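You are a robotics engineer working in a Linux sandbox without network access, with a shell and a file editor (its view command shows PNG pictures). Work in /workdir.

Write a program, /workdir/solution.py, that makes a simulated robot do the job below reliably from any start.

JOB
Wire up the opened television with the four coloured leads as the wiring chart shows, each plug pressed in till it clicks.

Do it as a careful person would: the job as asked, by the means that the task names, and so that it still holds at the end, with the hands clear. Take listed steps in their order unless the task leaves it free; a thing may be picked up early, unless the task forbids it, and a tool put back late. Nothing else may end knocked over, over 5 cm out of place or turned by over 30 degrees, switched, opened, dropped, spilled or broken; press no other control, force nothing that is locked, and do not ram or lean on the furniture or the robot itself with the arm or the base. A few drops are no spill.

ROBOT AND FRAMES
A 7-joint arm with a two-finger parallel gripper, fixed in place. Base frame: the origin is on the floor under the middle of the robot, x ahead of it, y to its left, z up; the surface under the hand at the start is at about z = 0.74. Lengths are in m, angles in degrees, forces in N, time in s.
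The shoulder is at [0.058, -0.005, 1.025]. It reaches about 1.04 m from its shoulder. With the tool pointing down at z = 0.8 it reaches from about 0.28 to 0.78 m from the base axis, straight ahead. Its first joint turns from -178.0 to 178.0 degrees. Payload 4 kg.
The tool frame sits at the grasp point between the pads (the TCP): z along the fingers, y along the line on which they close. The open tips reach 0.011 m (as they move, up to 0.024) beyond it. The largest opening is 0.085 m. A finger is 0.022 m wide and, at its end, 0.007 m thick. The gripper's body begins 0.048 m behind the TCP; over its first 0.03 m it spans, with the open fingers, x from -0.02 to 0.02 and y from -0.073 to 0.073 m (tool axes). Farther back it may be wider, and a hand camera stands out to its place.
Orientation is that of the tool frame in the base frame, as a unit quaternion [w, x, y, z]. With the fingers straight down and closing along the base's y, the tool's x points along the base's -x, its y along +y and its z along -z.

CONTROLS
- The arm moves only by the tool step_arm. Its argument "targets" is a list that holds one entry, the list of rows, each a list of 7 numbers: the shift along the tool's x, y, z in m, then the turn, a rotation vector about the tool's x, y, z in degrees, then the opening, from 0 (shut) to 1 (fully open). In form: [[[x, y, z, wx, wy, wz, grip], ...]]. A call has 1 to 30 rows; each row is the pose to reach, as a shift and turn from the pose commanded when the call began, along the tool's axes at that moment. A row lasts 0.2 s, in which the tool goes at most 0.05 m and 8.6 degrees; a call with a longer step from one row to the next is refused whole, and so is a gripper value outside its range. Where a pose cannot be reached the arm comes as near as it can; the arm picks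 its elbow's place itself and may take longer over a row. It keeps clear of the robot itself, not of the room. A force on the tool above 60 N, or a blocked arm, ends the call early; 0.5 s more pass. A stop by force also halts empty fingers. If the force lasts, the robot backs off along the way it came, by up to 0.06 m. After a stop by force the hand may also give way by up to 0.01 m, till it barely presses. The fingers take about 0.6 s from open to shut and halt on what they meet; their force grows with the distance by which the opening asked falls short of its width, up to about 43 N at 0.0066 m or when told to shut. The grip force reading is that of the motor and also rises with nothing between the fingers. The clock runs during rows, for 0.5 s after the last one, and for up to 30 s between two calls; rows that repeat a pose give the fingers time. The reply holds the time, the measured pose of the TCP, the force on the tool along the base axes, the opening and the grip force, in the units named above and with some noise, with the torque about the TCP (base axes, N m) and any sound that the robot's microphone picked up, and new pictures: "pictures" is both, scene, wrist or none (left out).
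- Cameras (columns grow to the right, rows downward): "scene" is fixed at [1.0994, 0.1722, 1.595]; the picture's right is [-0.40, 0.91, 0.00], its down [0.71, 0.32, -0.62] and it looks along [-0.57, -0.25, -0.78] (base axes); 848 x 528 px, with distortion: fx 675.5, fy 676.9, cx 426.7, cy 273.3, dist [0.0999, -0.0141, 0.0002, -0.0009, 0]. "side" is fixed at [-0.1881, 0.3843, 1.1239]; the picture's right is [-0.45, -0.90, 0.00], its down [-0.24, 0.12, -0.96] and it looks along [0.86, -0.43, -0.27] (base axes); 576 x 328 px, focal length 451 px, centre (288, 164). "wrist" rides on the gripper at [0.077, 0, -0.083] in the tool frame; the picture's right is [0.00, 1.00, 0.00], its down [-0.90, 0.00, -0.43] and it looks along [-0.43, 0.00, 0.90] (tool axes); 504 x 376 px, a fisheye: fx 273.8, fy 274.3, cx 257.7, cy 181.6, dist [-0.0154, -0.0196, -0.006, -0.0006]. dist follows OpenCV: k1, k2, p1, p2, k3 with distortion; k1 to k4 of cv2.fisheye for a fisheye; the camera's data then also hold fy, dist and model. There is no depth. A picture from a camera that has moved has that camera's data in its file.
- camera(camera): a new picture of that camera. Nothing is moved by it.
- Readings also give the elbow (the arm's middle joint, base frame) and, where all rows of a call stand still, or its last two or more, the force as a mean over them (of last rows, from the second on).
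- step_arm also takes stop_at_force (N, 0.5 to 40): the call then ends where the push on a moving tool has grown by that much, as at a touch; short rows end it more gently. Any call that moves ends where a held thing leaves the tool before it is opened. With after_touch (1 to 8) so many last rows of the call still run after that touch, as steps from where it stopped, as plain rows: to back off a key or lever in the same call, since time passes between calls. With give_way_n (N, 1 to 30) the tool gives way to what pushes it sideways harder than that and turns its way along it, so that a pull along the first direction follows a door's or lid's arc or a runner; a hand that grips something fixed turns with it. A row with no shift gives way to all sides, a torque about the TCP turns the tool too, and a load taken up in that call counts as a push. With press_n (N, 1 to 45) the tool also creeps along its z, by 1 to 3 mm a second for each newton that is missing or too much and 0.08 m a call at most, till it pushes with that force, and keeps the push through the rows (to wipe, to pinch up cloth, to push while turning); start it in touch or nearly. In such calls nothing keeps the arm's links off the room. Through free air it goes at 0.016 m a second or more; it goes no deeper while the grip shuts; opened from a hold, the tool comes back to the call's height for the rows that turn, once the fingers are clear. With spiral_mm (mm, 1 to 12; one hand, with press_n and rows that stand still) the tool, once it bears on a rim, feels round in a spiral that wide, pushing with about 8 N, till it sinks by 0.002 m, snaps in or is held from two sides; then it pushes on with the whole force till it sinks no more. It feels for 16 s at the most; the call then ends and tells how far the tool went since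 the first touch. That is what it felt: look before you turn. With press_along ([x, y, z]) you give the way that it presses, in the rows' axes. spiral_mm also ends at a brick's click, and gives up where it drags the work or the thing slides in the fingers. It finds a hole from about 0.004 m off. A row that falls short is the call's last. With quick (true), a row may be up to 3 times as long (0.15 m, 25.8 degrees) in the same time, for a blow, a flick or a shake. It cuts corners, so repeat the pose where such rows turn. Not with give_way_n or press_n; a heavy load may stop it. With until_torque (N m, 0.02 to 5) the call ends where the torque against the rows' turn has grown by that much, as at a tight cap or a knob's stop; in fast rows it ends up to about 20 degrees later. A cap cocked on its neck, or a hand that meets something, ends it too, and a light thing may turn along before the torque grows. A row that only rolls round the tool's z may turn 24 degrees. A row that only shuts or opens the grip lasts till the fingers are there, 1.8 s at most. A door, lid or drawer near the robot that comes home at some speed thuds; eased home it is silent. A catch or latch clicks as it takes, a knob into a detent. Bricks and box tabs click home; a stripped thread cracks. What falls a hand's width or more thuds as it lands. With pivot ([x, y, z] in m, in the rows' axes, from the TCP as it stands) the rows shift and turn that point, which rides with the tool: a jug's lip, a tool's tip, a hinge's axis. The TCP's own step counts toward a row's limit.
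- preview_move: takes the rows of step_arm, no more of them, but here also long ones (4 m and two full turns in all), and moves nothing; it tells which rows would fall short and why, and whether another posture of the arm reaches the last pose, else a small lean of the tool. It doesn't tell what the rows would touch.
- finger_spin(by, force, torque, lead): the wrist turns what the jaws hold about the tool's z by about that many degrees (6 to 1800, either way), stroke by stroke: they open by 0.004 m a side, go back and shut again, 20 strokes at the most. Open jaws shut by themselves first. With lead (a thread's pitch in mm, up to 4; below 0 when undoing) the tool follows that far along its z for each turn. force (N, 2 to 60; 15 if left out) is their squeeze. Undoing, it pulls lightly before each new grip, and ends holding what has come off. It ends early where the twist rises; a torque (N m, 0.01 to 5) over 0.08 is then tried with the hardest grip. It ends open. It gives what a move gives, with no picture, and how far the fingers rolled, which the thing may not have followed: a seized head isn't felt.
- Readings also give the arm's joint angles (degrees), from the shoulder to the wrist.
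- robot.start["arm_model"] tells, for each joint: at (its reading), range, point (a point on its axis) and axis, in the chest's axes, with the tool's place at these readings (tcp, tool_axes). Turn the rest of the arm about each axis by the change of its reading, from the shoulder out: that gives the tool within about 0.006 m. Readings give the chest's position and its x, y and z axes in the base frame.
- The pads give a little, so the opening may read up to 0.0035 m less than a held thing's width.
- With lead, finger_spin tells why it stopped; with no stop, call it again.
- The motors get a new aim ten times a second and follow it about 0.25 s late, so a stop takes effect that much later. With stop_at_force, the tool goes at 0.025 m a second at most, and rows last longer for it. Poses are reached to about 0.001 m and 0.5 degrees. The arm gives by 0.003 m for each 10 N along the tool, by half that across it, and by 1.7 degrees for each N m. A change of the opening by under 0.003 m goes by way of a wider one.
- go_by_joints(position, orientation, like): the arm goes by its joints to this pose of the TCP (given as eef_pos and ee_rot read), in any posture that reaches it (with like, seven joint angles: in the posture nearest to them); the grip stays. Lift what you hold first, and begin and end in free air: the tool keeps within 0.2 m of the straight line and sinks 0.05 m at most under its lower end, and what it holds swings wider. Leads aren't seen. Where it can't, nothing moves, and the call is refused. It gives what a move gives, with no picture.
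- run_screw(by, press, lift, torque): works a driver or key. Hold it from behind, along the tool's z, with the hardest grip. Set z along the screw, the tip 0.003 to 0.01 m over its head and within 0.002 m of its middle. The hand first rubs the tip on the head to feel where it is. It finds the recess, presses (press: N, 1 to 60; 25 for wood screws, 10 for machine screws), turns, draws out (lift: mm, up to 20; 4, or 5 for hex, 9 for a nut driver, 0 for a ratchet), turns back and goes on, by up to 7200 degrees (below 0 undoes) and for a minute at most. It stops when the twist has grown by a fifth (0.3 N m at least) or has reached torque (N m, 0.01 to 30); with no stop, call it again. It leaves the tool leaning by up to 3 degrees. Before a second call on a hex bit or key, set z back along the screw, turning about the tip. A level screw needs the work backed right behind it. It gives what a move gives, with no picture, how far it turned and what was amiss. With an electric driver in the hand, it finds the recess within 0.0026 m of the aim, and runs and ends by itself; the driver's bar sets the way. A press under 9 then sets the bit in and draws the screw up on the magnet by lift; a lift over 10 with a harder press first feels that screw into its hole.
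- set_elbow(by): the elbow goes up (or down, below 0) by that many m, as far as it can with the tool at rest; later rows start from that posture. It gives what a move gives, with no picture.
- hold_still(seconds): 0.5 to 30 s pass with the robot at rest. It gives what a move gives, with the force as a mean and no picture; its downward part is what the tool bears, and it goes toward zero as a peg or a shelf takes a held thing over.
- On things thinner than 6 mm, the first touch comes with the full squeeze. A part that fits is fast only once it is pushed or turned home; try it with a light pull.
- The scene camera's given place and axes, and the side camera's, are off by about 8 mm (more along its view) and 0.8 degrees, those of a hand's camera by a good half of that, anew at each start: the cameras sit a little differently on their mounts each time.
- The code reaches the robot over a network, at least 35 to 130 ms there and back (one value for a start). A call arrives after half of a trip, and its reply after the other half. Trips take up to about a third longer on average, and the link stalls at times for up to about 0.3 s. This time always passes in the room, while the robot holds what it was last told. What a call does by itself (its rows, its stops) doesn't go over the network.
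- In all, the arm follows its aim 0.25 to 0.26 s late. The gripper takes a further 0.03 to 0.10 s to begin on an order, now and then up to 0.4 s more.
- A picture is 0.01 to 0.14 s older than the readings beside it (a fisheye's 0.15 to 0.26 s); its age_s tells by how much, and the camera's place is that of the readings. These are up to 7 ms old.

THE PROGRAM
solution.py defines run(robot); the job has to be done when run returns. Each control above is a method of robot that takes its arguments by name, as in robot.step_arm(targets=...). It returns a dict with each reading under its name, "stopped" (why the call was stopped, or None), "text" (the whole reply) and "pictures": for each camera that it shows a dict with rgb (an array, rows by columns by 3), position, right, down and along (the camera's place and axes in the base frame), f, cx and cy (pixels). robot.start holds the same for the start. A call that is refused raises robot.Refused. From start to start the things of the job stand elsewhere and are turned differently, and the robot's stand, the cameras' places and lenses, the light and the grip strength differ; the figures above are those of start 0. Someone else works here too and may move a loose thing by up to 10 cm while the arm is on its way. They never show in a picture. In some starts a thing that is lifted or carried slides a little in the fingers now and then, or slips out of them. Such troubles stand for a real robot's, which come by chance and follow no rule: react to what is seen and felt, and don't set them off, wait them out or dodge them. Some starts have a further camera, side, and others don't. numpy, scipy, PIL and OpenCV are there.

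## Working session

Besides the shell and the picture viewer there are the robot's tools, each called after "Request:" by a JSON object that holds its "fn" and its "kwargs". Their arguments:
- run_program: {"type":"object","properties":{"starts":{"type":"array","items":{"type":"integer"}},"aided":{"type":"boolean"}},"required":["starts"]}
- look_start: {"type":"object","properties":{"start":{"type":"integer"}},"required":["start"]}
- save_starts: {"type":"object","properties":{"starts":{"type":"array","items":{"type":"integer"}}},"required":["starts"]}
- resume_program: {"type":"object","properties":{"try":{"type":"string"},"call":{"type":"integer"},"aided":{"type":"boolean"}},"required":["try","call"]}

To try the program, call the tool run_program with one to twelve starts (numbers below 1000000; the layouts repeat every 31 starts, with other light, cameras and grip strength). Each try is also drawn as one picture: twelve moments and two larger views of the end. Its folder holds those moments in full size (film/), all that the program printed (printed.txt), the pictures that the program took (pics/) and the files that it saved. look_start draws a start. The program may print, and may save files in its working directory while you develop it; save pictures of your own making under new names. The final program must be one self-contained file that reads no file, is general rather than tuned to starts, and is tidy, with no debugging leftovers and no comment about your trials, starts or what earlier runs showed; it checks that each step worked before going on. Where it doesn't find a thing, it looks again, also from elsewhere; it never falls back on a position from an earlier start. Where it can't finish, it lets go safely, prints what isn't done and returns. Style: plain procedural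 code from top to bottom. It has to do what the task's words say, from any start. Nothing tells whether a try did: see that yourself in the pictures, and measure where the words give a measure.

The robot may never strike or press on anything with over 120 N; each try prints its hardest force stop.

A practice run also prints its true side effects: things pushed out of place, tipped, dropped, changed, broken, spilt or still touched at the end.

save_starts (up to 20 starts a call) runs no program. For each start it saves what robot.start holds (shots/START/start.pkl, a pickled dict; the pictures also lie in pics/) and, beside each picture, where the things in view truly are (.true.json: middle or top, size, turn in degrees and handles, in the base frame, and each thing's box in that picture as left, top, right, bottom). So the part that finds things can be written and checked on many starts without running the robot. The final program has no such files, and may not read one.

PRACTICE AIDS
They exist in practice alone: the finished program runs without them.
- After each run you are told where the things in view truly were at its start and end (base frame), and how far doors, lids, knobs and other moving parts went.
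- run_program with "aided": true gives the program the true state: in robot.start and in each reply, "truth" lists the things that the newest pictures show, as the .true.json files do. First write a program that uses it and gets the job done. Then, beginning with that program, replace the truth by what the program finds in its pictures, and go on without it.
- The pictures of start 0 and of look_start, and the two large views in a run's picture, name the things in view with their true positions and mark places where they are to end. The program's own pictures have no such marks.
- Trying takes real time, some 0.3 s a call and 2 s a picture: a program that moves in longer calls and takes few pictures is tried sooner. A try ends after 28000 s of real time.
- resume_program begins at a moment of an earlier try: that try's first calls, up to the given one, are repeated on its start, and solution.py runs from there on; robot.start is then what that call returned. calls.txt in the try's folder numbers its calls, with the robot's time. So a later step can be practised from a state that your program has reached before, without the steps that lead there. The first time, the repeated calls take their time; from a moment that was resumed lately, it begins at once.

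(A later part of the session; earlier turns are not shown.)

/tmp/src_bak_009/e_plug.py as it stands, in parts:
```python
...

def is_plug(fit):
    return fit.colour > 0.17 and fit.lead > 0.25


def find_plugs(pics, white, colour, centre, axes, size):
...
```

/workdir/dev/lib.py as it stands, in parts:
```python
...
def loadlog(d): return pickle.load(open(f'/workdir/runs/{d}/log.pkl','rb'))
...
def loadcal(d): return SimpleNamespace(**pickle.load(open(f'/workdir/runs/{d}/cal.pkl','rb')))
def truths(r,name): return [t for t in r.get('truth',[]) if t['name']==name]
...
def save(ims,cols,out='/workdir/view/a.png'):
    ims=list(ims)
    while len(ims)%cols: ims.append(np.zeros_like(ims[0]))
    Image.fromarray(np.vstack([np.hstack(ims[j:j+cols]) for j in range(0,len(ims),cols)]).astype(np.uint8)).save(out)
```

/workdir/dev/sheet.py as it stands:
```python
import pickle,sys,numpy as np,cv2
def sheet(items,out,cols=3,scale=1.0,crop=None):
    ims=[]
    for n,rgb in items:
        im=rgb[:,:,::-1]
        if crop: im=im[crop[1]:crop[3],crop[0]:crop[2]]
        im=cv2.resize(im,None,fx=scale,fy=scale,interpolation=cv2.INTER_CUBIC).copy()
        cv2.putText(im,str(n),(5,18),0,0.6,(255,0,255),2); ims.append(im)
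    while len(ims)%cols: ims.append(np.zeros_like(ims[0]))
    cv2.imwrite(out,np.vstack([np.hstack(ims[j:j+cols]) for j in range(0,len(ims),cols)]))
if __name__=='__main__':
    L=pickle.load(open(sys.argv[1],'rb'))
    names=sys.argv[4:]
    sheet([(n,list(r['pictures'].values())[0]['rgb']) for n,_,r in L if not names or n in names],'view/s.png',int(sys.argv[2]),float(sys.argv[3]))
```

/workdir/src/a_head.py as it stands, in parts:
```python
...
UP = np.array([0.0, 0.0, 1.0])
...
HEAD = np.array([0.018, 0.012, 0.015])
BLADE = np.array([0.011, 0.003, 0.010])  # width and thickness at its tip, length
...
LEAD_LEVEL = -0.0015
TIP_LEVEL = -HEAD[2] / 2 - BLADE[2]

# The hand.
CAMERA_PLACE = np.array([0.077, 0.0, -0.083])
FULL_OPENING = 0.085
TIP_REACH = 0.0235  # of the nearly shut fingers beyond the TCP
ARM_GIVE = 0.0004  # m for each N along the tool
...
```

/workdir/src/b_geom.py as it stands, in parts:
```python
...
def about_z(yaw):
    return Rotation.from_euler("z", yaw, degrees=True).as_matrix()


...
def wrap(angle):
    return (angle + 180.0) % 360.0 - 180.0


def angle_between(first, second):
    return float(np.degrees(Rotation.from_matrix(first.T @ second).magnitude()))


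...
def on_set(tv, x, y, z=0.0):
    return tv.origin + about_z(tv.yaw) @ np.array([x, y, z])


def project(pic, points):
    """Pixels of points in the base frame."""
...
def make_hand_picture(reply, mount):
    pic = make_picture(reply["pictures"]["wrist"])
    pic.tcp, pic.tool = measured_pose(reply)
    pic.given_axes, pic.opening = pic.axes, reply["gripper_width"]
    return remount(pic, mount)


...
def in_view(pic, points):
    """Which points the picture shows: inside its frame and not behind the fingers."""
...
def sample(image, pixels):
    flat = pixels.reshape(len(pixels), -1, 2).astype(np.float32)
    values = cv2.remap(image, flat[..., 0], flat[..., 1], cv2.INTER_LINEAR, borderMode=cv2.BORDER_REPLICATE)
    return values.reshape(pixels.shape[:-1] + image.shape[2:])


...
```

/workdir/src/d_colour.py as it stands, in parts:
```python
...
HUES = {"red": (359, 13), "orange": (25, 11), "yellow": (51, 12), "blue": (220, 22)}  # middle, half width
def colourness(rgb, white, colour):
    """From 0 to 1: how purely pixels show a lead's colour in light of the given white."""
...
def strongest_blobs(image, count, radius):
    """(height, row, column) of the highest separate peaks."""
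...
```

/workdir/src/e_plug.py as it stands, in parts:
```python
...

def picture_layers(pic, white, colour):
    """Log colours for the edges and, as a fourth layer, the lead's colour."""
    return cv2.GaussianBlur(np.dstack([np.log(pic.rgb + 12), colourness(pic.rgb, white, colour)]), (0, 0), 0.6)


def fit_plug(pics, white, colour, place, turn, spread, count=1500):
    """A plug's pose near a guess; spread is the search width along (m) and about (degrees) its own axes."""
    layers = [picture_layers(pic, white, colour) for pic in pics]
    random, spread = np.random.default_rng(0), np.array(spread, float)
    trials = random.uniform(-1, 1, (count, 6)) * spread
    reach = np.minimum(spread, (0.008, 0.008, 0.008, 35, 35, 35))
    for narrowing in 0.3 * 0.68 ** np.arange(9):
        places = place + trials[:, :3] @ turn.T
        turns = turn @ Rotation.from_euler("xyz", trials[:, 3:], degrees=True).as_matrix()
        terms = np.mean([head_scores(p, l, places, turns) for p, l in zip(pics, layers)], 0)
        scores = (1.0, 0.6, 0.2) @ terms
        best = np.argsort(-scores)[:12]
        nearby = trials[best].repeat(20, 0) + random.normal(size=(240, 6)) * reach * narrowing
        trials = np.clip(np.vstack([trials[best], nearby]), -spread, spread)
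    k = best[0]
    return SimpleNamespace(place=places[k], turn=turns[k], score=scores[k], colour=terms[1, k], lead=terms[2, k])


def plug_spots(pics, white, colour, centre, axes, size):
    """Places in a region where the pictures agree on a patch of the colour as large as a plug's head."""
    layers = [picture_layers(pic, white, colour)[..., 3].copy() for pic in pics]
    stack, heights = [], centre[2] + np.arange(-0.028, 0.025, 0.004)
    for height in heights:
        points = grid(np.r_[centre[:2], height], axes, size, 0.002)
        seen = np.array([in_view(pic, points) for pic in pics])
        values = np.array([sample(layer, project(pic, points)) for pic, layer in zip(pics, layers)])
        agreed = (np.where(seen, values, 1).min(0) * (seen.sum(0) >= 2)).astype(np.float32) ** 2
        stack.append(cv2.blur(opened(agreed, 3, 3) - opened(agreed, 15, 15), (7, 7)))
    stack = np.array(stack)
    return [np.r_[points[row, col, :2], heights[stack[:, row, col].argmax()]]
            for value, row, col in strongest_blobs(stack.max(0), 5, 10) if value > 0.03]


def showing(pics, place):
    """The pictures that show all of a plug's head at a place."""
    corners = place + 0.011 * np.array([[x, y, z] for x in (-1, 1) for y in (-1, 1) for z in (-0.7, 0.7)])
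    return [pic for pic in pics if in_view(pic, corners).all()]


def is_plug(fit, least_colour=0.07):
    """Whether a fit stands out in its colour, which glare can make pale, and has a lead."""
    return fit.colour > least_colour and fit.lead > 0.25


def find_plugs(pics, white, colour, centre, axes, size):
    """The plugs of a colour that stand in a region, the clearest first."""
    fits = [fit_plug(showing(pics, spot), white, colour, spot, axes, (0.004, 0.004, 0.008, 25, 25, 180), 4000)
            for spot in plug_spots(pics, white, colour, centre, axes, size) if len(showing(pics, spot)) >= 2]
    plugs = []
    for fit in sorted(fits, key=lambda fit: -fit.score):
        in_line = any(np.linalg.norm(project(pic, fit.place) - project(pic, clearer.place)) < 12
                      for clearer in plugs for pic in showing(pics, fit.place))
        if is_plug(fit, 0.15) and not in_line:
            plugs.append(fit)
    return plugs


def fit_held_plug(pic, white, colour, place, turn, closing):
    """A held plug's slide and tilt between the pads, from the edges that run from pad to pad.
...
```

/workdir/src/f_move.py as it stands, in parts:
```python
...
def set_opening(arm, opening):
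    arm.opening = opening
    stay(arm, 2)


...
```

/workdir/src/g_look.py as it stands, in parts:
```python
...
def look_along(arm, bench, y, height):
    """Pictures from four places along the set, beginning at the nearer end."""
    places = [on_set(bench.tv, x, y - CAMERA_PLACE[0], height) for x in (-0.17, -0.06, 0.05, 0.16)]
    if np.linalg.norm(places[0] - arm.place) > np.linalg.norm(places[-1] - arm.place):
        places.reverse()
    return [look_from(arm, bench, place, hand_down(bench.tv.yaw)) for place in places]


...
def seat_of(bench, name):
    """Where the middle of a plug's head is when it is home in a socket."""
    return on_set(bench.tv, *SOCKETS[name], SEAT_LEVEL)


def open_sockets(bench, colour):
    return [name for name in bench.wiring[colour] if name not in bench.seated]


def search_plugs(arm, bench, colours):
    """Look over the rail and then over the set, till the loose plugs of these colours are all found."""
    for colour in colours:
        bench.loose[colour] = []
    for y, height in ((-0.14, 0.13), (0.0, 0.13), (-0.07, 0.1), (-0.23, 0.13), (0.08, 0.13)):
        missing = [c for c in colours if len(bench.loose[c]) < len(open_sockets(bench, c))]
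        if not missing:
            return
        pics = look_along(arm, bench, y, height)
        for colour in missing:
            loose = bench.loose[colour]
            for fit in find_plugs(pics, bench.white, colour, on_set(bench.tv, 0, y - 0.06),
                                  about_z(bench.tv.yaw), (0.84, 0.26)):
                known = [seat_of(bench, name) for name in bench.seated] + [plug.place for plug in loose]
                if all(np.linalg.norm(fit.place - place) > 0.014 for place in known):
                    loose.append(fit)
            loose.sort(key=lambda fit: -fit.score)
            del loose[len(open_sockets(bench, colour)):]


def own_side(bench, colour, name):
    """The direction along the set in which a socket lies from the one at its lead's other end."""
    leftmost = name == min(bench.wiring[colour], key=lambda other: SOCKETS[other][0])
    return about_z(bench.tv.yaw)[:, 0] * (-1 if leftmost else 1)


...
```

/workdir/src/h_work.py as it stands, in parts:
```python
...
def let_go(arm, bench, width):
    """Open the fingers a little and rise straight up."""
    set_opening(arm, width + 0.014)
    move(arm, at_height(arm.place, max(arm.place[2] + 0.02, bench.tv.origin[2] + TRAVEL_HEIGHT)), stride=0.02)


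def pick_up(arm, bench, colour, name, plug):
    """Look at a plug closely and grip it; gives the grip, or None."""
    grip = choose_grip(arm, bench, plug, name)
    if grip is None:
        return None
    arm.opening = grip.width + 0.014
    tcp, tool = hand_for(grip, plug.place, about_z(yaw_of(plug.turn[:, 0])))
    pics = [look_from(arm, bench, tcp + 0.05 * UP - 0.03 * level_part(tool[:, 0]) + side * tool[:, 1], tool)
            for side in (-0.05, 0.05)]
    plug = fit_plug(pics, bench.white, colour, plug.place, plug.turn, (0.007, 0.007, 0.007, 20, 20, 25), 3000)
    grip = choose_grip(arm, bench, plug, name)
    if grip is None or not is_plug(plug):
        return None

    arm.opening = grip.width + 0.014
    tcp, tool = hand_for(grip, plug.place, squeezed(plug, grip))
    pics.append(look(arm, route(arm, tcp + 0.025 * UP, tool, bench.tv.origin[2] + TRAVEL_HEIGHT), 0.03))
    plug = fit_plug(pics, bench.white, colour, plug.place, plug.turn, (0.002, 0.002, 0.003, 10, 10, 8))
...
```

```bash
cd /workdir && python3 - <<'EOF'
p='src/e_plug.py'; s=open(p).read()
old=s[s.index('def picture_layers('):s.index('def fit_plug(')]
new='''def picture_layers(pic, white, colour):
    """Log colours for the edges and, as a fourth layer, the lead's colour, which counts less where it is dark."""
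    value = pic.rgb.max(-1) + 12
    vivid = colourness(pic.rgb, white, colour) * value / (0.25 * value + 0.75 * float(np.percentile(value, 85)))
    return cv2.GaussianBlur(np.dstack([np.log(pic.rgb + 12), vivid]), (0, 0), 0.6)


'''
s=s.replace(old,new).replace("strongest_blobs(stack.max(0), 5, 10) if value > 0.03","strongest_blobs(stack.max(0), 8, 10) if value > 0.02")
open(p,'w').write(s)
EOF
cat > dev/t28.py <<'EOF'
exec(open('/workdir/dev/lib.py').read())
from multiprocessing import Pool
B=pickle.load(open('/tmp/bands.pkl','rb'))
for b in B:
    for p in b[4]: p.rgb=p.rgb.astype(np.float32)
is_plug=lambda fit,*a: fit.lead>0.1 and fit.colour>0.05
def work(j):
    d,g,c,y,pics,white,tv,T=B[j]; R=about_z(tv.yaw)
    F=find_plugs(pics,white,c,on_set(tv,0,y-0.06),R,(0.84,0.26)); out=[]
    for f in F:
        e=min([np.linalg.norm(f.place-0.005*f.turn[:,2]-t) for t in T] or [1])
        out.append((d,g,c,e,f.score,f.colour,f.lead,len(showing(pics,f.place)),np.round(R.T@(f.place-tv.origin)*1000)))
    U=[]
    for t in T:
        if all(np.linalg.norm(t-u)>0.005 for u in U): U.append(t)
    for t in U:
        h=t+0.005*UP; l=R.T@(h-tv.origin)
        if len(showing(pics,h))>=2 and abs(l[1]-y+0.06)<0.125 and all(np.linalg.norm(f.place-h)>0.009 for f in F): print('MISSED',d,g,c,np.round(l*1000),len(showing(pics,h)),flush=True)
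    return out
res=sum(Pool(2).map(work,range(len(B)),1),[])
pickle.dump(res,open('/tmp/fits.pkl','wb'))
for c in HUES:
    t=np.array([r[4:7] for r in res if r[2]==c and r[3]<0.009]); f=np.array([r[4:7] for r in res if r[2]==c and r[3]>=0.009]).reshape(-1,3)
    print(c,'true',len(t),'min',t.min(0).round(2),'p10',np.percentile(t,10,0).round(2),'| false',len(f),f.max(0).round(2) if len(f) else '')
for r in sorted([r for r in res if r[3]>=0.009],key=lambda r:-r[4])[:10]: print('F',r[0],r[1],r[2],'%.3f s%.2f c%.2f l%.2f n%d'%r[3:8],r[8])
for r in sorted([r for r in res if r[3]<0.009],key=lambda r:r[4])[:10]: print('T',r[0],r[1],r[2],'%.3f s%.2f c%.2f l%.2f n%d'%r[3:8],r[8])
EOF
time OMP_NUM_THREADS=1 python3 dev/t28.py
```

```text
MISSED 010_start16 225 blue [ -45. -140.  -24.] 4
MISSED 013_start2 9 orange [-252. -181.  -17.] 2
MISSED 013_start2 13 orange [-199. -179.  -17.] 2
MISSED 013_start2 191 orange [-251. -181.  -17.] 3
MISSED 013_start30 248 orange [-255. -181.  -16.] 3
MISSED 013_start30 256 orange [-237. -166.   -9.] 3
red true 23 min [0.89 0.35 0.35] p10 [0.91 0.42 0.48] | false 0 
orange true 66 min [0.77 0.18 0.12] p10 [0.82 0.26 0.51] | false 10 [0.9  0.35 0.52]
yellow true 31 min [0.97 0.52 0.36] p10 [0.99 0.55 0.55] | false 17 [0.69 0.19 0.75]
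blue true 44 min [0.69 0.23 0.27] p10 [0.84 0.31 0.41] | false 6 [0.43 0.14 0.15]
F 013_start2 195 orange 0.014 s0.90 c0.29 l0.32 n2 [-222. -187.  -15.]
F 013_start2 13 orange 0.048 s0.78 c0.33 l0.39 n2 [-193. -151.   22.]
F 013_start30 248 orange 0.024 s0.70 c0.35 l0.17 n3 [-272. -187.  -31.]
F 013_start3 176 yellow 0.080 s0.69 c0.06 l0.70 n4 [ 117. -161.  -12.]
F 013_start30 157 yellow 0.053 s0.66 c0.13 l0.63 n3 [ 185. -126.  -19.]
F 013_start16 163 yellow 0.076 s0.66 c0.14 l0.52 n2 [ 134. -150.  -24.]
F 012_start30 312 yellow 0.092 s0.65 c0.19 l0.12 n3 [ 198. -131.  -26.]
F 013_start3 176 yellow 0.064 s0.63 c0.11 l0.41 n3 [ 212. -165.  -27.]
F 013_start16 163 yellow 0.104 s0.63 c0.18 l0.42 n2 [ 217. -141.  -24.]
F 013_start16 159 yellow 0.116 s0.61 c0.09 l0.71 n2 [ 219. -151.  -18.]
T 012_start30 223 blue 0.001 s0.69 c0.23 l0.27 n2 [-11.  40.   9.]
T 012_start30 235 blue 0.002 s0.74 c0.27 l0.33 n4 [-10.  39.   8.]
T 013_start16 57 blue 0.002 s0.77 c0.32 l0.41 n4 [  3. -16.  -1.]
T 011_start26 9 orange 0.003 s0.77 c0.25 l0.40 n2 [-256. -197.  -16.]
T 013_start16 9 orange 0.002 s0.78 c0.29 l0.56 n4 [-116. -173.  -19.]
T 011_start16 9 orange 0.002 s0.78 c0.29 l0.57 n4 [-115. -173.  -18.]
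T 013_start2 9 orange 0.004 s0.78 c0.19 l0.52 n3 [-201. -181.  -20.]
T 013_start2 34 blue 0.001 s0.80 c0.32 l0.49 n4 [  -2. -174.  -18.]
T 012_start12 9 orange 0.003 s0.81 c0.28 l0.59 n4 [-152. -199.  -16.]
T 013_start16 9 orange 0.001 s0.82 c0.30 l0.62 n3 [-169. -177.  -19.]
real	5m7.169s
user	9m20.569s
sys	0m28.819s
```

```bash
cd /workdir && cat > dev/t29.py <<'EOF'
exec(open('/workdir/dev/lib.py').read())
B=pickle.load(open('/tmp/bands.pkl','rb'))
ims=[];cs=[]
for b in B:
    d,g,c,y,pics,white,tv,T=b
    if c!='orange' or g>14 and (d,g) not in (('013_start30',256),): continue
    R=about_z(tv.yaw); t=min(T,key=lambda t:(R.T@(t-tv.origin))[0])+0.005*UP
    p=min(pics,key=lambda p:np.linalg.norm(p.place-t)); p.rgb=p.rgb.astype(np.float32)
    if not in_view(p,t): continue
    hsv=cv2.cvtColor((p.rgb*(white.mean()/white)).astype(np.float32),cv2.COLOR_RGB2HSV)
    RR=about_z(round(tv.yaw/45)*45)
    pts=[t+0.0075*UP,t+RR@[0.009,0,0],t+RR@[0.028,0.008,-0.008]]
    if g<14 and d[:3]!='011': print(d[2:],' | '.join('%3.0f %.2f %3.0f'%tuple(sample(hsv,project(p,np.array([q]))[None])[0,0]) for q in pts),white.round(3))
    if (d,g) in (('013_start2',9),('013_start30',256),('011_start26',9),('013_start16',9)):
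        cc=project(p,t); M=np.array([[3,0,130-3*cc[0]],[0,3,110-3*cc[1]]])
        ims.append(cv2.warpAffine(p.rgb,M,(350,220))); cs.append(cv2.warpAffine(np.dstack([picture_layers(p,white,c)[...,3]*300]*3).clip(0,255),M,(350,220)))
save(ims+cs,4)
EOF
python3 dev/t29.py
```

```text
9_start10  30 0.56 262 |  20 0.78 144 |  31 0.32 259 [0.334 0.337 0.358]
9_start11  29 0.47 247 |  21 0.79 126 |  33 0.30 235 [0.354 0.334 0.338]
9_start14  36 0.40 262 |  23 0.77 135 |  37 0.34 248 [0.334 0.338 0.357]
9_start6  34 0.48 257 |  21 0.77 148 |  35 0.28 257 [0.34  0.338 0.35 ]
9_start8  24 0.55 239 |  22 0.79 102 |  32 0.31 211 [0.343 0.334 0.351]
9_start9  23 0.56 242 |  22 0.80  98 |  33 0.30 199 [0.331 0.342 0.355]
0_start13  23 0.57 238 |  27 0.50 102 |  32 0.35 177 [0.34  0.337 0.349]
0_start16  24 0.61 261 |  24 0.67 209 |  32 0.33 214 [0.333 0.34  0.354]
0_start17  28 0.47 267 |  22 0.78 137 |  33 0.29 250 [0.327 0.344 0.358]
0_start18  23 0.54 237 |  23 0.77 120 |  32 0.30 190 [0.33  0.338 0.36 ]
0_start20  24 0.55 260 |  24 0.63 128 |  32 0.30 216 [0.336 0.336 0.357]
0_start21  24 0.53 249 |  24 0.71 141 |  33 0.31 198 [0.333 0.34  0.356]
2_start0  23 0.53 244 |  24 0.79 110 |  33 0.32 185 [0.344 0.343 0.341]
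2_start12  27 0.57 260 |  25 0.71 160 |  34 0.37 217 [0.336 0.339 0.354]
2_start28  25 0.52 256 |  25 0.68 142 |  34 0.29 209 [0.33  0.339 0.36 ]
2_start29  24 0.55 253 |  24 0.72 138 |  33 0.36 188 [0.341 0.345 0.341]
2_start30  23 0.53 256 |  22 0.79 106 |  34 0.28 209 [0.329 0.341 0.359]
2_start5  25 0.46 244 |  24 0.64 152 |  33 0.30 204 [0.333 0.338 0.358]
3_start15  26 0.44 227 |  21 0.79 119 |  32 0.32 208 [0.354 0.34  0.333]
3_start16  26 0.60 261 |  25 0.66 193 |  32 0.33 216 [0.333 0.34  0.355]
3_start2  42 0.32 261 |  21 0.79 157 |  39 0.30 262 [0.334 0.337 0.357]
3_start2  35 0.54 261 |  22 0.77 160 |  46 0.28 262 [0.334 0.337 0.357]
3_start3  23 0.59 213 |  24 0.72 139 |  33 0.32 174 [0.337 0.344 0.347]
3_start30  23 0.53 257 |  21 0.79 114 |  32 0.29 207 [0.329 0.341 0.359]
```

View /workdir/view/a.png

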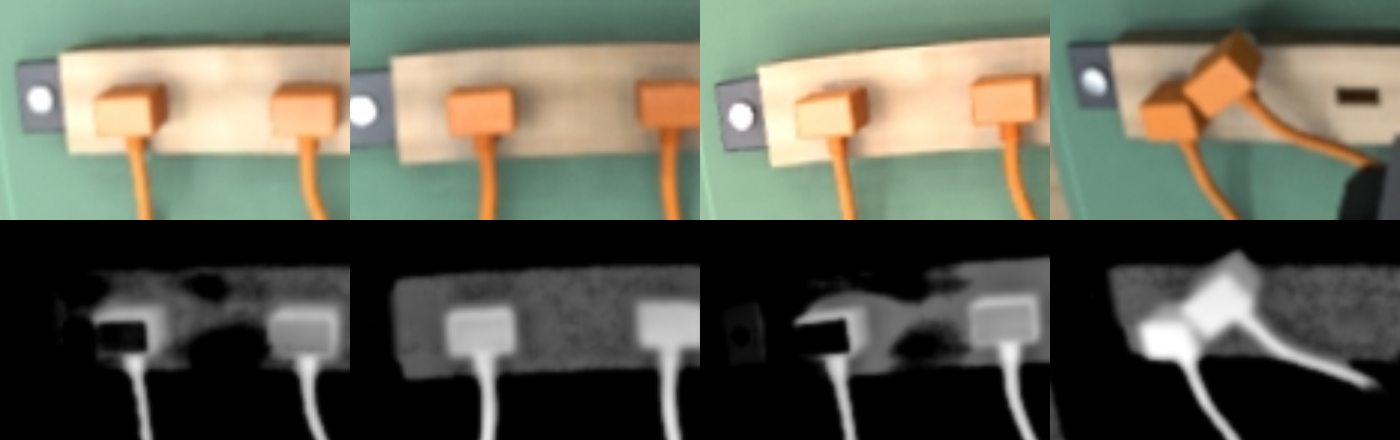

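```bash
cd /workdir && python3 - <<'EOF'
p='src/e_plug.py'; s=open(p).read()
old=s[s.index('def picture_layers('):s.index('def fit_plug(')]
new='''def picture_layers(pic, white, colour):
    """Log colours for the edges and, as a fourth layer, the lead's colour, which counts less where it is dark."""
    unclipped = pic.rgb.copy()  # glare clips the red first, which turns orange toward yellow
    unclipped[..., 0][pic.rgb[..., 0] > 250] *= 1.15
    value = pic.rgb.max(-1) + 12
    vivid = np.maximum(colourness(pic.rgb, white, colour), colourness(unclipped, white, colour))
    vivid *= value / (0.25 * value + 0.75 * np.percentile(value, 85))
    return cv2.GaussianBlur(np.dstack([np.log(pic.rgb + 12), vivid]), (0, 0), 0.6)


'''
s=s.replace(old,new)
open(p,'w').write(s)
EOF
sed -i "s/^for b in B:/B=[b for b in B if b[2] in sys.argv[1:]]\nfor b in B:/; s/^for c in HUES:/for c in sys.argv[1:]:/" dev/t28.py; time OMP_NUM_THREADS=1 python3 dev/t28.py orange yellow
```

```text
MISSED 013_start2 191 orange [-251. -181.  -17.] 3
MISSED 013_start30 256 orange [-237. -166.   -9.] 3
orange true 69 min [0.79 0.19 0.12] p10 [0.84 0.29 0.5 ] | false 8 [0.92 0.33 0.52]
yellow true 31 min [0.97 0.52 0.4 ] p10 [0.99 0.56 0.55] | false 18 [0.69 0.19 0.75]
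F 013_start2 195 orange 0.014 s0.92 c0.33 l0.32 n2 [-222. -187.  -15.]
F 013_start3 176 yellow 0.080 s0.69 c0.06 l0.70 n4 [ 117. -161.  -12.]
F 013_start30 157 yellow 0.053 s0.66 c0.13 l0.63 n3 [ 185. -126.  -19.]
F 013_start16 163 yellow 0.076 s0.66 c0.14 l0.52 n2 [ 134. -150.  -24.]
F 012_start30 312 yellow 0.092 s0.65 c0.19 l0.12 n3 [ 198. -131.  -26.]
F 013_start3 176 yellow 0.064 s0.63 c0.11 l0.41 n3 [ 212. -165.  -27.]
F 013_start16 163 yellow 0.104 s0.63 c0.18 l0.42 n2 [ 217. -141.  -24.]
F 013_start16 159 yellow 0.116 s0.61 c0.09 l0.71 n2 [ 219. -151.  -18.]
F 013_start16 163 yellow 0.111 s0.58 c0.15 l0.32 n2 [ 190. -168.  -21.]
F 013_start30 290 orange 0.099 s0.57 c0.13 l0.52 n4 [-116. -184.  -10.]
T 013_start16 9 orange 0.002 s0.79 c0.31 l0.56 n4 [-116. -173.  -18.]
T 011_start16 9 orange 0.002 s0.80 c0.32 l0.57 n4 [-115. -173.  -18.]
T 013_start2 9 orange 0.002 s0.80 c0.19 l0.54 n3 [-200. -181.  -18.]
T 013_start2 9 orange 0.002 s0.81 c0.22 l0.44 n3 [-252. -183.  -19.]
T 013_start30 248 orange 0.005 s0.83 c0.35 l0.58 n3 [-258. -180.  -17.]
T 010_start16 9 orange 0.001 s0.83 c0.32 l0.58 n4 [-116. -174.  -18.]
T 009_start6 9 orange 0.002 s0.84 c0.28 l0.61 n3 [-191. -211.  -19.]
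T 011_start26 9 orange 0.001 s0.84 c0.30 l0.55 n3 [-206. -200.  -17.]
T 011_start16 9 orange 0.002 s0.84 c0.35 l0.61 n3 [-168. -176.  -19.]
T 012_start29 9 orange 0.002 s0.84 c0.29 l0.56 n4 [-143. -194.  -19.]
real	4m58.467s
user	8m41.294s
sys	0m26.821s
```

```bash
cd /workdir && python3 - <<'EOF'
p='src/e_plug.py'; s=open(p).read()
s=s.replace('''def is_plug(fit, least_colour=0.07):
    """Whether a fit stands out in its colour, which glare can make pale, and has a lead."""
    return fit.colour > least_colour and fit.lead > 0.25
''','''def is_plug(fit):
    """Whether a fit stands out in its colour, if only palely, and has a lead."""
    return fit.colour > 0.08 and fit.lead > 0.15
''').replace("if is_plug(fit, 0.15) and not in_line","if is_plug(fit) and not in_line")
open(p,'w').write(s)
p='src/a_head.py'; s=open(p).read()
s=s.replace("TIP_LEVEL = -HEAD[2] / 2 - BLADE[2]\n","TIP_LEVEL = -HEAD[2] / 2 - BLADE[2]\nCLEAR_SCORE = 0.73  # of a fit that leaves no doubt\n")
open(p,'w').write(s)
p='src/g_look.py'; s=open(p).read()
old=s[s.index('def search_plugs('):s.index('def own_side')]
new='''def loose_among(bench, colour, fits):
    """The separate plugs among some fits that aren't home; a faint one counts only where there is no other."""
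    loose = []
    for fit in sorted(fits, key=lambda fit: -fit.score):
        known = [seat_of(bench, name) for name in bench.seated] + [plug.place for plug in loose]
        if (fit.score > CLEAR_SCORE or not loose) and all(np.linalg.norm(fit.place - k) > 0.014 for k in known):
            loose.append(fit)
    return loose[:len(open_sockets(bench, colour))]


def search_plugs(arm, bench, colours):
    """Look over the rail and then over the set, till the loose plugs of these colours are all clearly seen."""
    fits = {colour: [] for colour in colours}
    for y, height in ((-0.14, 0.13), (0.0, 0.13), (-0.07, 0.1), (-0.23, 0.13), (0.08, 0.13)):
        pics = look_along(arm, bench, y, height)
        for colour in colours:
            fits[colour] += find_plugs(pics, bench.white, colour, on_set(bench.tv, 0, y - 0.06),
                                       about_z(bench.tv.yaw), (0.84, 0.26))
            bench.loose[colour] = loose_among(bench, colour, fits[colour])
        colours = [colour for colour in colours
                   if sum(plug.score > CLEAR_SCORE for plug in bench.loose[colour]) < len(open_sockets(bench, colour))]
        if not colours:
            return


'''
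s=s.replace(old,new); open(p,'w').write(s)
p='src/h_work.py'; s=open(p).read()
s=s.replace("(0.007, 0.007, 0.007, 20, 20, 25), 3000)","(0.009, 0.009, 0.009, 20, 20, 25), 5000)")
open(p,'w').write(s)
EOF
grep -v '^$' runs/013_start3/printed.txt | cut -c1-150 | awk '/^#112 /,/plug_in red 12V OUT True/' ; grep -v '^$' runs/013_start3/printed.txt | cut -c1-150 | awk '/^#219 /,/plug_in orange LED True/'
cat > dev/t20.py <<'EOF'
exec(open('/workdir/dev/lib.py').read())
L=loadlog('013_start3'); C=loadcal('013_start3'); R=about_z(C.tv.yaw)
ims=[]
for i in list(range(115,120))+list(range(127,133))+list(range(140,146)):
    n,k,r=L[i]
    T=[t for t in truths(r,'red plug') if t['centre'][2]<0.78]
    print(i,np.round(R.T@(np.array(r['eef_pos'])-C.tv.origin)*1000),r['gripper_width'],[(np.round(R.T@(np.array(t['centre'])-C.tv.origin)*1000).tolist(),round(wrap(t['yaw']-C.tv.yaw)),t['tilt']) for t in T],bool(r['stopped']))
    if 'wrist' in (r.get('pictures') or {}): ims.append(r['pictures']['wrist']['rgb'][60:300,90:420])
save(ims[:4],4)
EOF
python3 dev/t20.py
```

```text
#112 t266 search_plugs {'red': [((1.13), (0.62), (0.66), [-0.052, -0.139, -0.021])]}
#114 t273 fit_plug red n2 s1.17 c0.61 l0.69 err [1.3 0.  1.1] yaw 2 tilt 18/21
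#115 t276 fit_plug red n3 s1.12 c0.60 l0.66 err [ 1.  -0.1  0.9] yaw 3 tilt 19/21
      #117 ['stopped in row 5: the force on the tool changed by as much a'] F [0.1, -0.5, 1.2]
#119 t281 pick_up red 12V OUT misses 1 -> None w 0.0319
#124 t294 search_plugs {'red': [((1.11), (0.61), (0.66), [-0.052, -0.139, -0.021])]}
#126 t304 fit_plug red n2 s1.16 c0.66 l0.70 err [-0.1 -0.1  1.1] yaw 1 tilt 21/21
#127 t307 fit_plug red n3 s1.15 c0.65 l0.68 err [-0.4 -0.1  1.3] yaw -1 tilt 26/21
      #130 ['stopped in row 5: the force on the tool changed by as much a'] F [-0.6, -0.5, 1.4]
#132 t314 pick_up red 12V OUT misses 2 -> None w 0.0262
#137 t329 search_plugs {'red': [((1.14), (0.62), (0.67), [-0.052, -0.139, -0.021])]}
#139 t336 fit_plug red n2 s1.18 c0.60 l0.69 err [1.2 0.6 1.1] yaw 3 tilt 16/21
#140 t339 fit_plug red n3 s1.12 c0.60 l0.68 err [ 0.4 -0.1  1.2] yaw 2 tilt 21/21
#144 t345 pick_up red 12V OUT misses 0 -> (0.018, [0.0, -6.8, 22.8]) w 0.0187
#145 t348 fit_held_plug c0.57 shift [ 0.   0.5 -0.3] tilt [0. 0.] | nominal err [ 0.6 -0.4  0.8] yaw -0 tilt 0/7 | fit err [0.6 0.1 0.5] yaw -0 tilt 0
#145 t348 bring_to_socket [-0.5 -0.2  0. ]
      #147 ['heard: snap'] F [-4.9, 1.2, 14.0]
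#150 t357 plug_in red 12V OUT True err [ 0.1 -0.9  0.3] yaw -0 tilt 0/3
#219 t503 pick_up orange LED misses 1 -> None w 0.0319
#224 t515 search_plugs {'orange': [((1.15), (0.62), (0.42), [-0.149, -0.138, -0.022]), ((0.91), (0.35), (0.53), [-0.184, -0.162, -0.016])]}
#226 t525 fit_plug orange n2 s1.19 c0.62 l0.52 err [ 0.9 -1.4  0.8] yaw 2 tilt 22/21
#227 t528 fit_plug orange n3 s1.16 c0.58 l0.50 err [ 1.3 -1.2  0.9] yaw 2 tilt 22/21
#230 t532 pick_up orange LED misses 0 -> (0.018, [0.0, -9.6, 22.8]) w 0.0193
#231 t535 fit_held_plug c0.44 shift [-0.  -0.2  0. ] tilt [6. 0.] | nominal err [-1.5 -0.3  1.4] yaw 4 tilt 0/9 | fit err [-1.5  0.1  1.5] yaw 4 tilt 
#231 t535 bring_to_socket [-0.2  0.7  0. ]
      #233 ['heard: snap'] F [-2.2, 1.0, 11.5]
#236 t543 plug_in orange LED True err [ 0.2 -0.   0.3] yaw 1 tilt 0/2
115 [ -55. -135.   24.] 0.0319 [([-53.0, -141.0, -26.0], 36, 21)] False
116 [ -55. -135.   16.] 0.0319 [([-53.0, -141.0, -26.0], 36, 21)] False
117 [ -55. -136.    6.] 0.0319 [([-53.0, -141.0, -26.0], 36, 21)] True
118 [ -55. -136.    6.] 0.0319 [([-53.0, -141.0, -26.0], 36, 21)] False
119 [ -55. -136.   71.] 0.0319 [([-53.0, -141.0, -26.0], 36, 21)] False
127 [ -48. -134.   28.] 0.0262 [([-53.0, -141.0, -26.0], 36, 21)] False
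128 [ -46. -132.   20.] 0.0262 [([-53.0, -141.0, -26.0], 36, 21)] False
129 [ -45. -133.   20.] 0.0262 [([-53.0, -141.0, -26.0], 36, 21)] False
130 [ -46. -132.    7.] 0.0262 [([-53.0, -141.0, -26.0], 36, 21)] True
131 [ -45. -133.    7.] 0.0262 [([-53.0, -141.0, -26.0], 36, 21)] False
132 [ -44. -133.   69.] 0.0262 [([-53.0, -141.0, -26.0], 36, 21)] False
140 [ -49. -142.   25.] 0.0321 [([-53.0, -141.0, -26.0], 36, 21)] False
141 [ -50. -141.   17.] 0.0321 [([-53.0, -141.0, -26.0], 36, 21)] False
142 [ -51. -141.   18.] 0.0321 [([-53.0, -141.0, -26.0], 36, 21)] False
143 [ -51. -141.    1.] 0.0321 [([-53.0, -141.0, -26.0], 36, 21)] False
144 [ -51. -140.    3.] 0.0187 [([-53.0, -140.0, -25.0], 37, 19)] False
145 [ -50. -114.   68.] 0.0185 [] False
```

View /workdir/view/a.png

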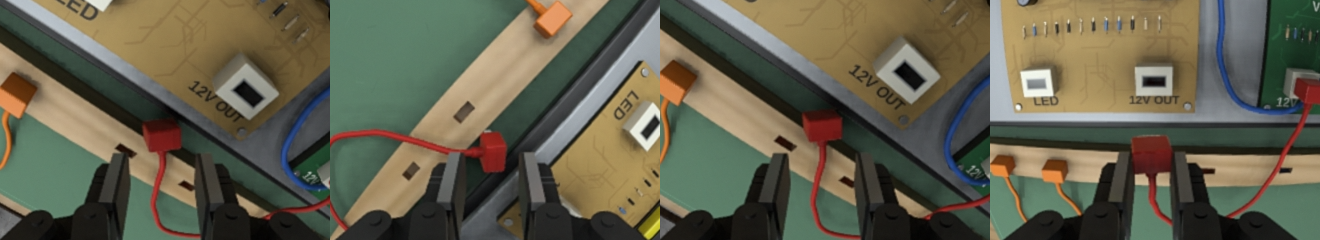

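```bash
cd /workdir && python3 - <<'EOF'
p='src/h_work.py'; s=open(p).read()
print(s.count("0.014"))
s=s.replace("arm.opening = grip.width + 0.014","arm.opening = grip.width + FINGER_ROOM").replace("set_opening(arm, width + 0.014)","set_opening(arm, width + FINGER_ROOM)")
open(p,'w').write(s)
p='src/a_head.py'; s=open(p).read()
s=s.replace("TIP_REACH = 0.0235","FINGER_ROOM = 0.011  # by which the open fingers are wider than a plug\nTIP_REACH = 0.0235")
open(p,'w').write(s)
EOF
cat > dev/t30.py <<'EOF'
exec(open('/workdir/dev/lib.py').read())
import os,re
from multiprocessing import Pool
new=picture_layers
def old(pic,white,colour): return cv2.GaussianBlur(np.dstack([np.log(pic.rgb+12),colourness(pic.rgb,white,colour)]),(0,0),0.6)
def work(d):
    global picture_layers
    L=loadlog(d); C=loadcal(d); out=[]; grip=None
    for l in open(f'runs/{d}/printed.txt'):
        m=re.match(r'#(\d+) t\d+ pick_up (\w+) .* -> \(([\d.]+), \[(.*)\]\)',l)
        if m: grip=(int(m[1])+1,m[2],float(m[3]),np.array(m[4].split(','),float)/1000)
        m=re.match(r'#(\d+) t\d+ fit_held_plug.*nominal err \[(.*?)\] yaw (\S+) tilt (\d+)/(\d+)',l)
        if m and int(m[1])==grip[0]:
            r=L[grip[0]][2]; pic=make_hand_picture(r,C.mount); turn=about_z(C.tv.yaw); place=pic.tcp-turn@grip[3]
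            closing=np.round(turn.T@pic.tool[:,1]); res=[]
            for picture_layers in (old,new):
                h=fit_held_plug(pic,C.white,grip[1],place,turn,closing)
                res+=[np.linalg.norm(h.shift)*1000,angle_between(h.turn,np.eye(3)),h.colour]
            out.append((d,grip[0],grip[1],int(m[5]),*res))
    return out
res=sum(Pool(2).map(work,[d for d in sorted(os.listdir('runs')) if d[:3] in('011','012','013')],1),[])
A=np.array([r[3:] for r in res]); print(len(A))
for n,o in (('old',1),('new',4)): print(n,'tilt err mean %.1f'%np.abs(A[:,o+1]-A[:,0]).mean(),'corrected',((A[:,o]>1.3)|(A[:,o+1]>8)).sum(),'min colour %.2f'%A[:,o+2].min())
for r in res:
    if r[4]>1.3 or r[5]>8 or r[7]>1.3 or r[8]>8 or r[3]>8: print('%s %d %s true %d | old %.1f %.0f c%.2f | new %.1f %.0f c%.2f'%r)
EOF
OMP_NUM_THREADS=1 python3 dev/t30.py
```

```text
4
127
old tilt err mean 2.0 corrected 9 min colour 0.34
new tilt err mean 1.9 corrected 9 min colour 0.16
011_start24 20 blue true 4 | old 0.4 9 c0.43 | new 0.4 9 c0.24
011_start24 112 orange true 0 | old 0.6 3 c0.39 | new 1.3 0 c0.22
011_start26 39 blue true 12 | old 2.8 10 c0.38 | new 2.8 12 c0.19
011_start26 103 yellow true 33 | old 3.2 18 c0.51 | new 3.1 16 c0.28
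012_start0 125 orange true 2 | old 1.0 2 c0.42 | new 1.4 2 c0.23
012_start28 129 orange true 5 | old 0.4 10 c0.61 | new 0.1 9 c0.51
012_start30 120 orange true 1 | old 0.6 9 c0.45 | new 0.6 7 c0.45
012_start30 136 orange true 24 | old 5.2 24 c0.72 | new 5.2 24 c0.67
013_start15 143 yellow true 2 | old 1.3 10 c0.54 | new 1.3 10 c0.35
013_start2 225 orange true 12 | old 4.3 3 c0.56 | new 3.9 0 c0.34
013_start3 231 orange true 9 | old 0.1 6 c0.44 | new 0.1 6 c0.39
013_start30 271 orange true 2 | old 0.2 9 c0.46 | new 0.2 2 c0.44
```

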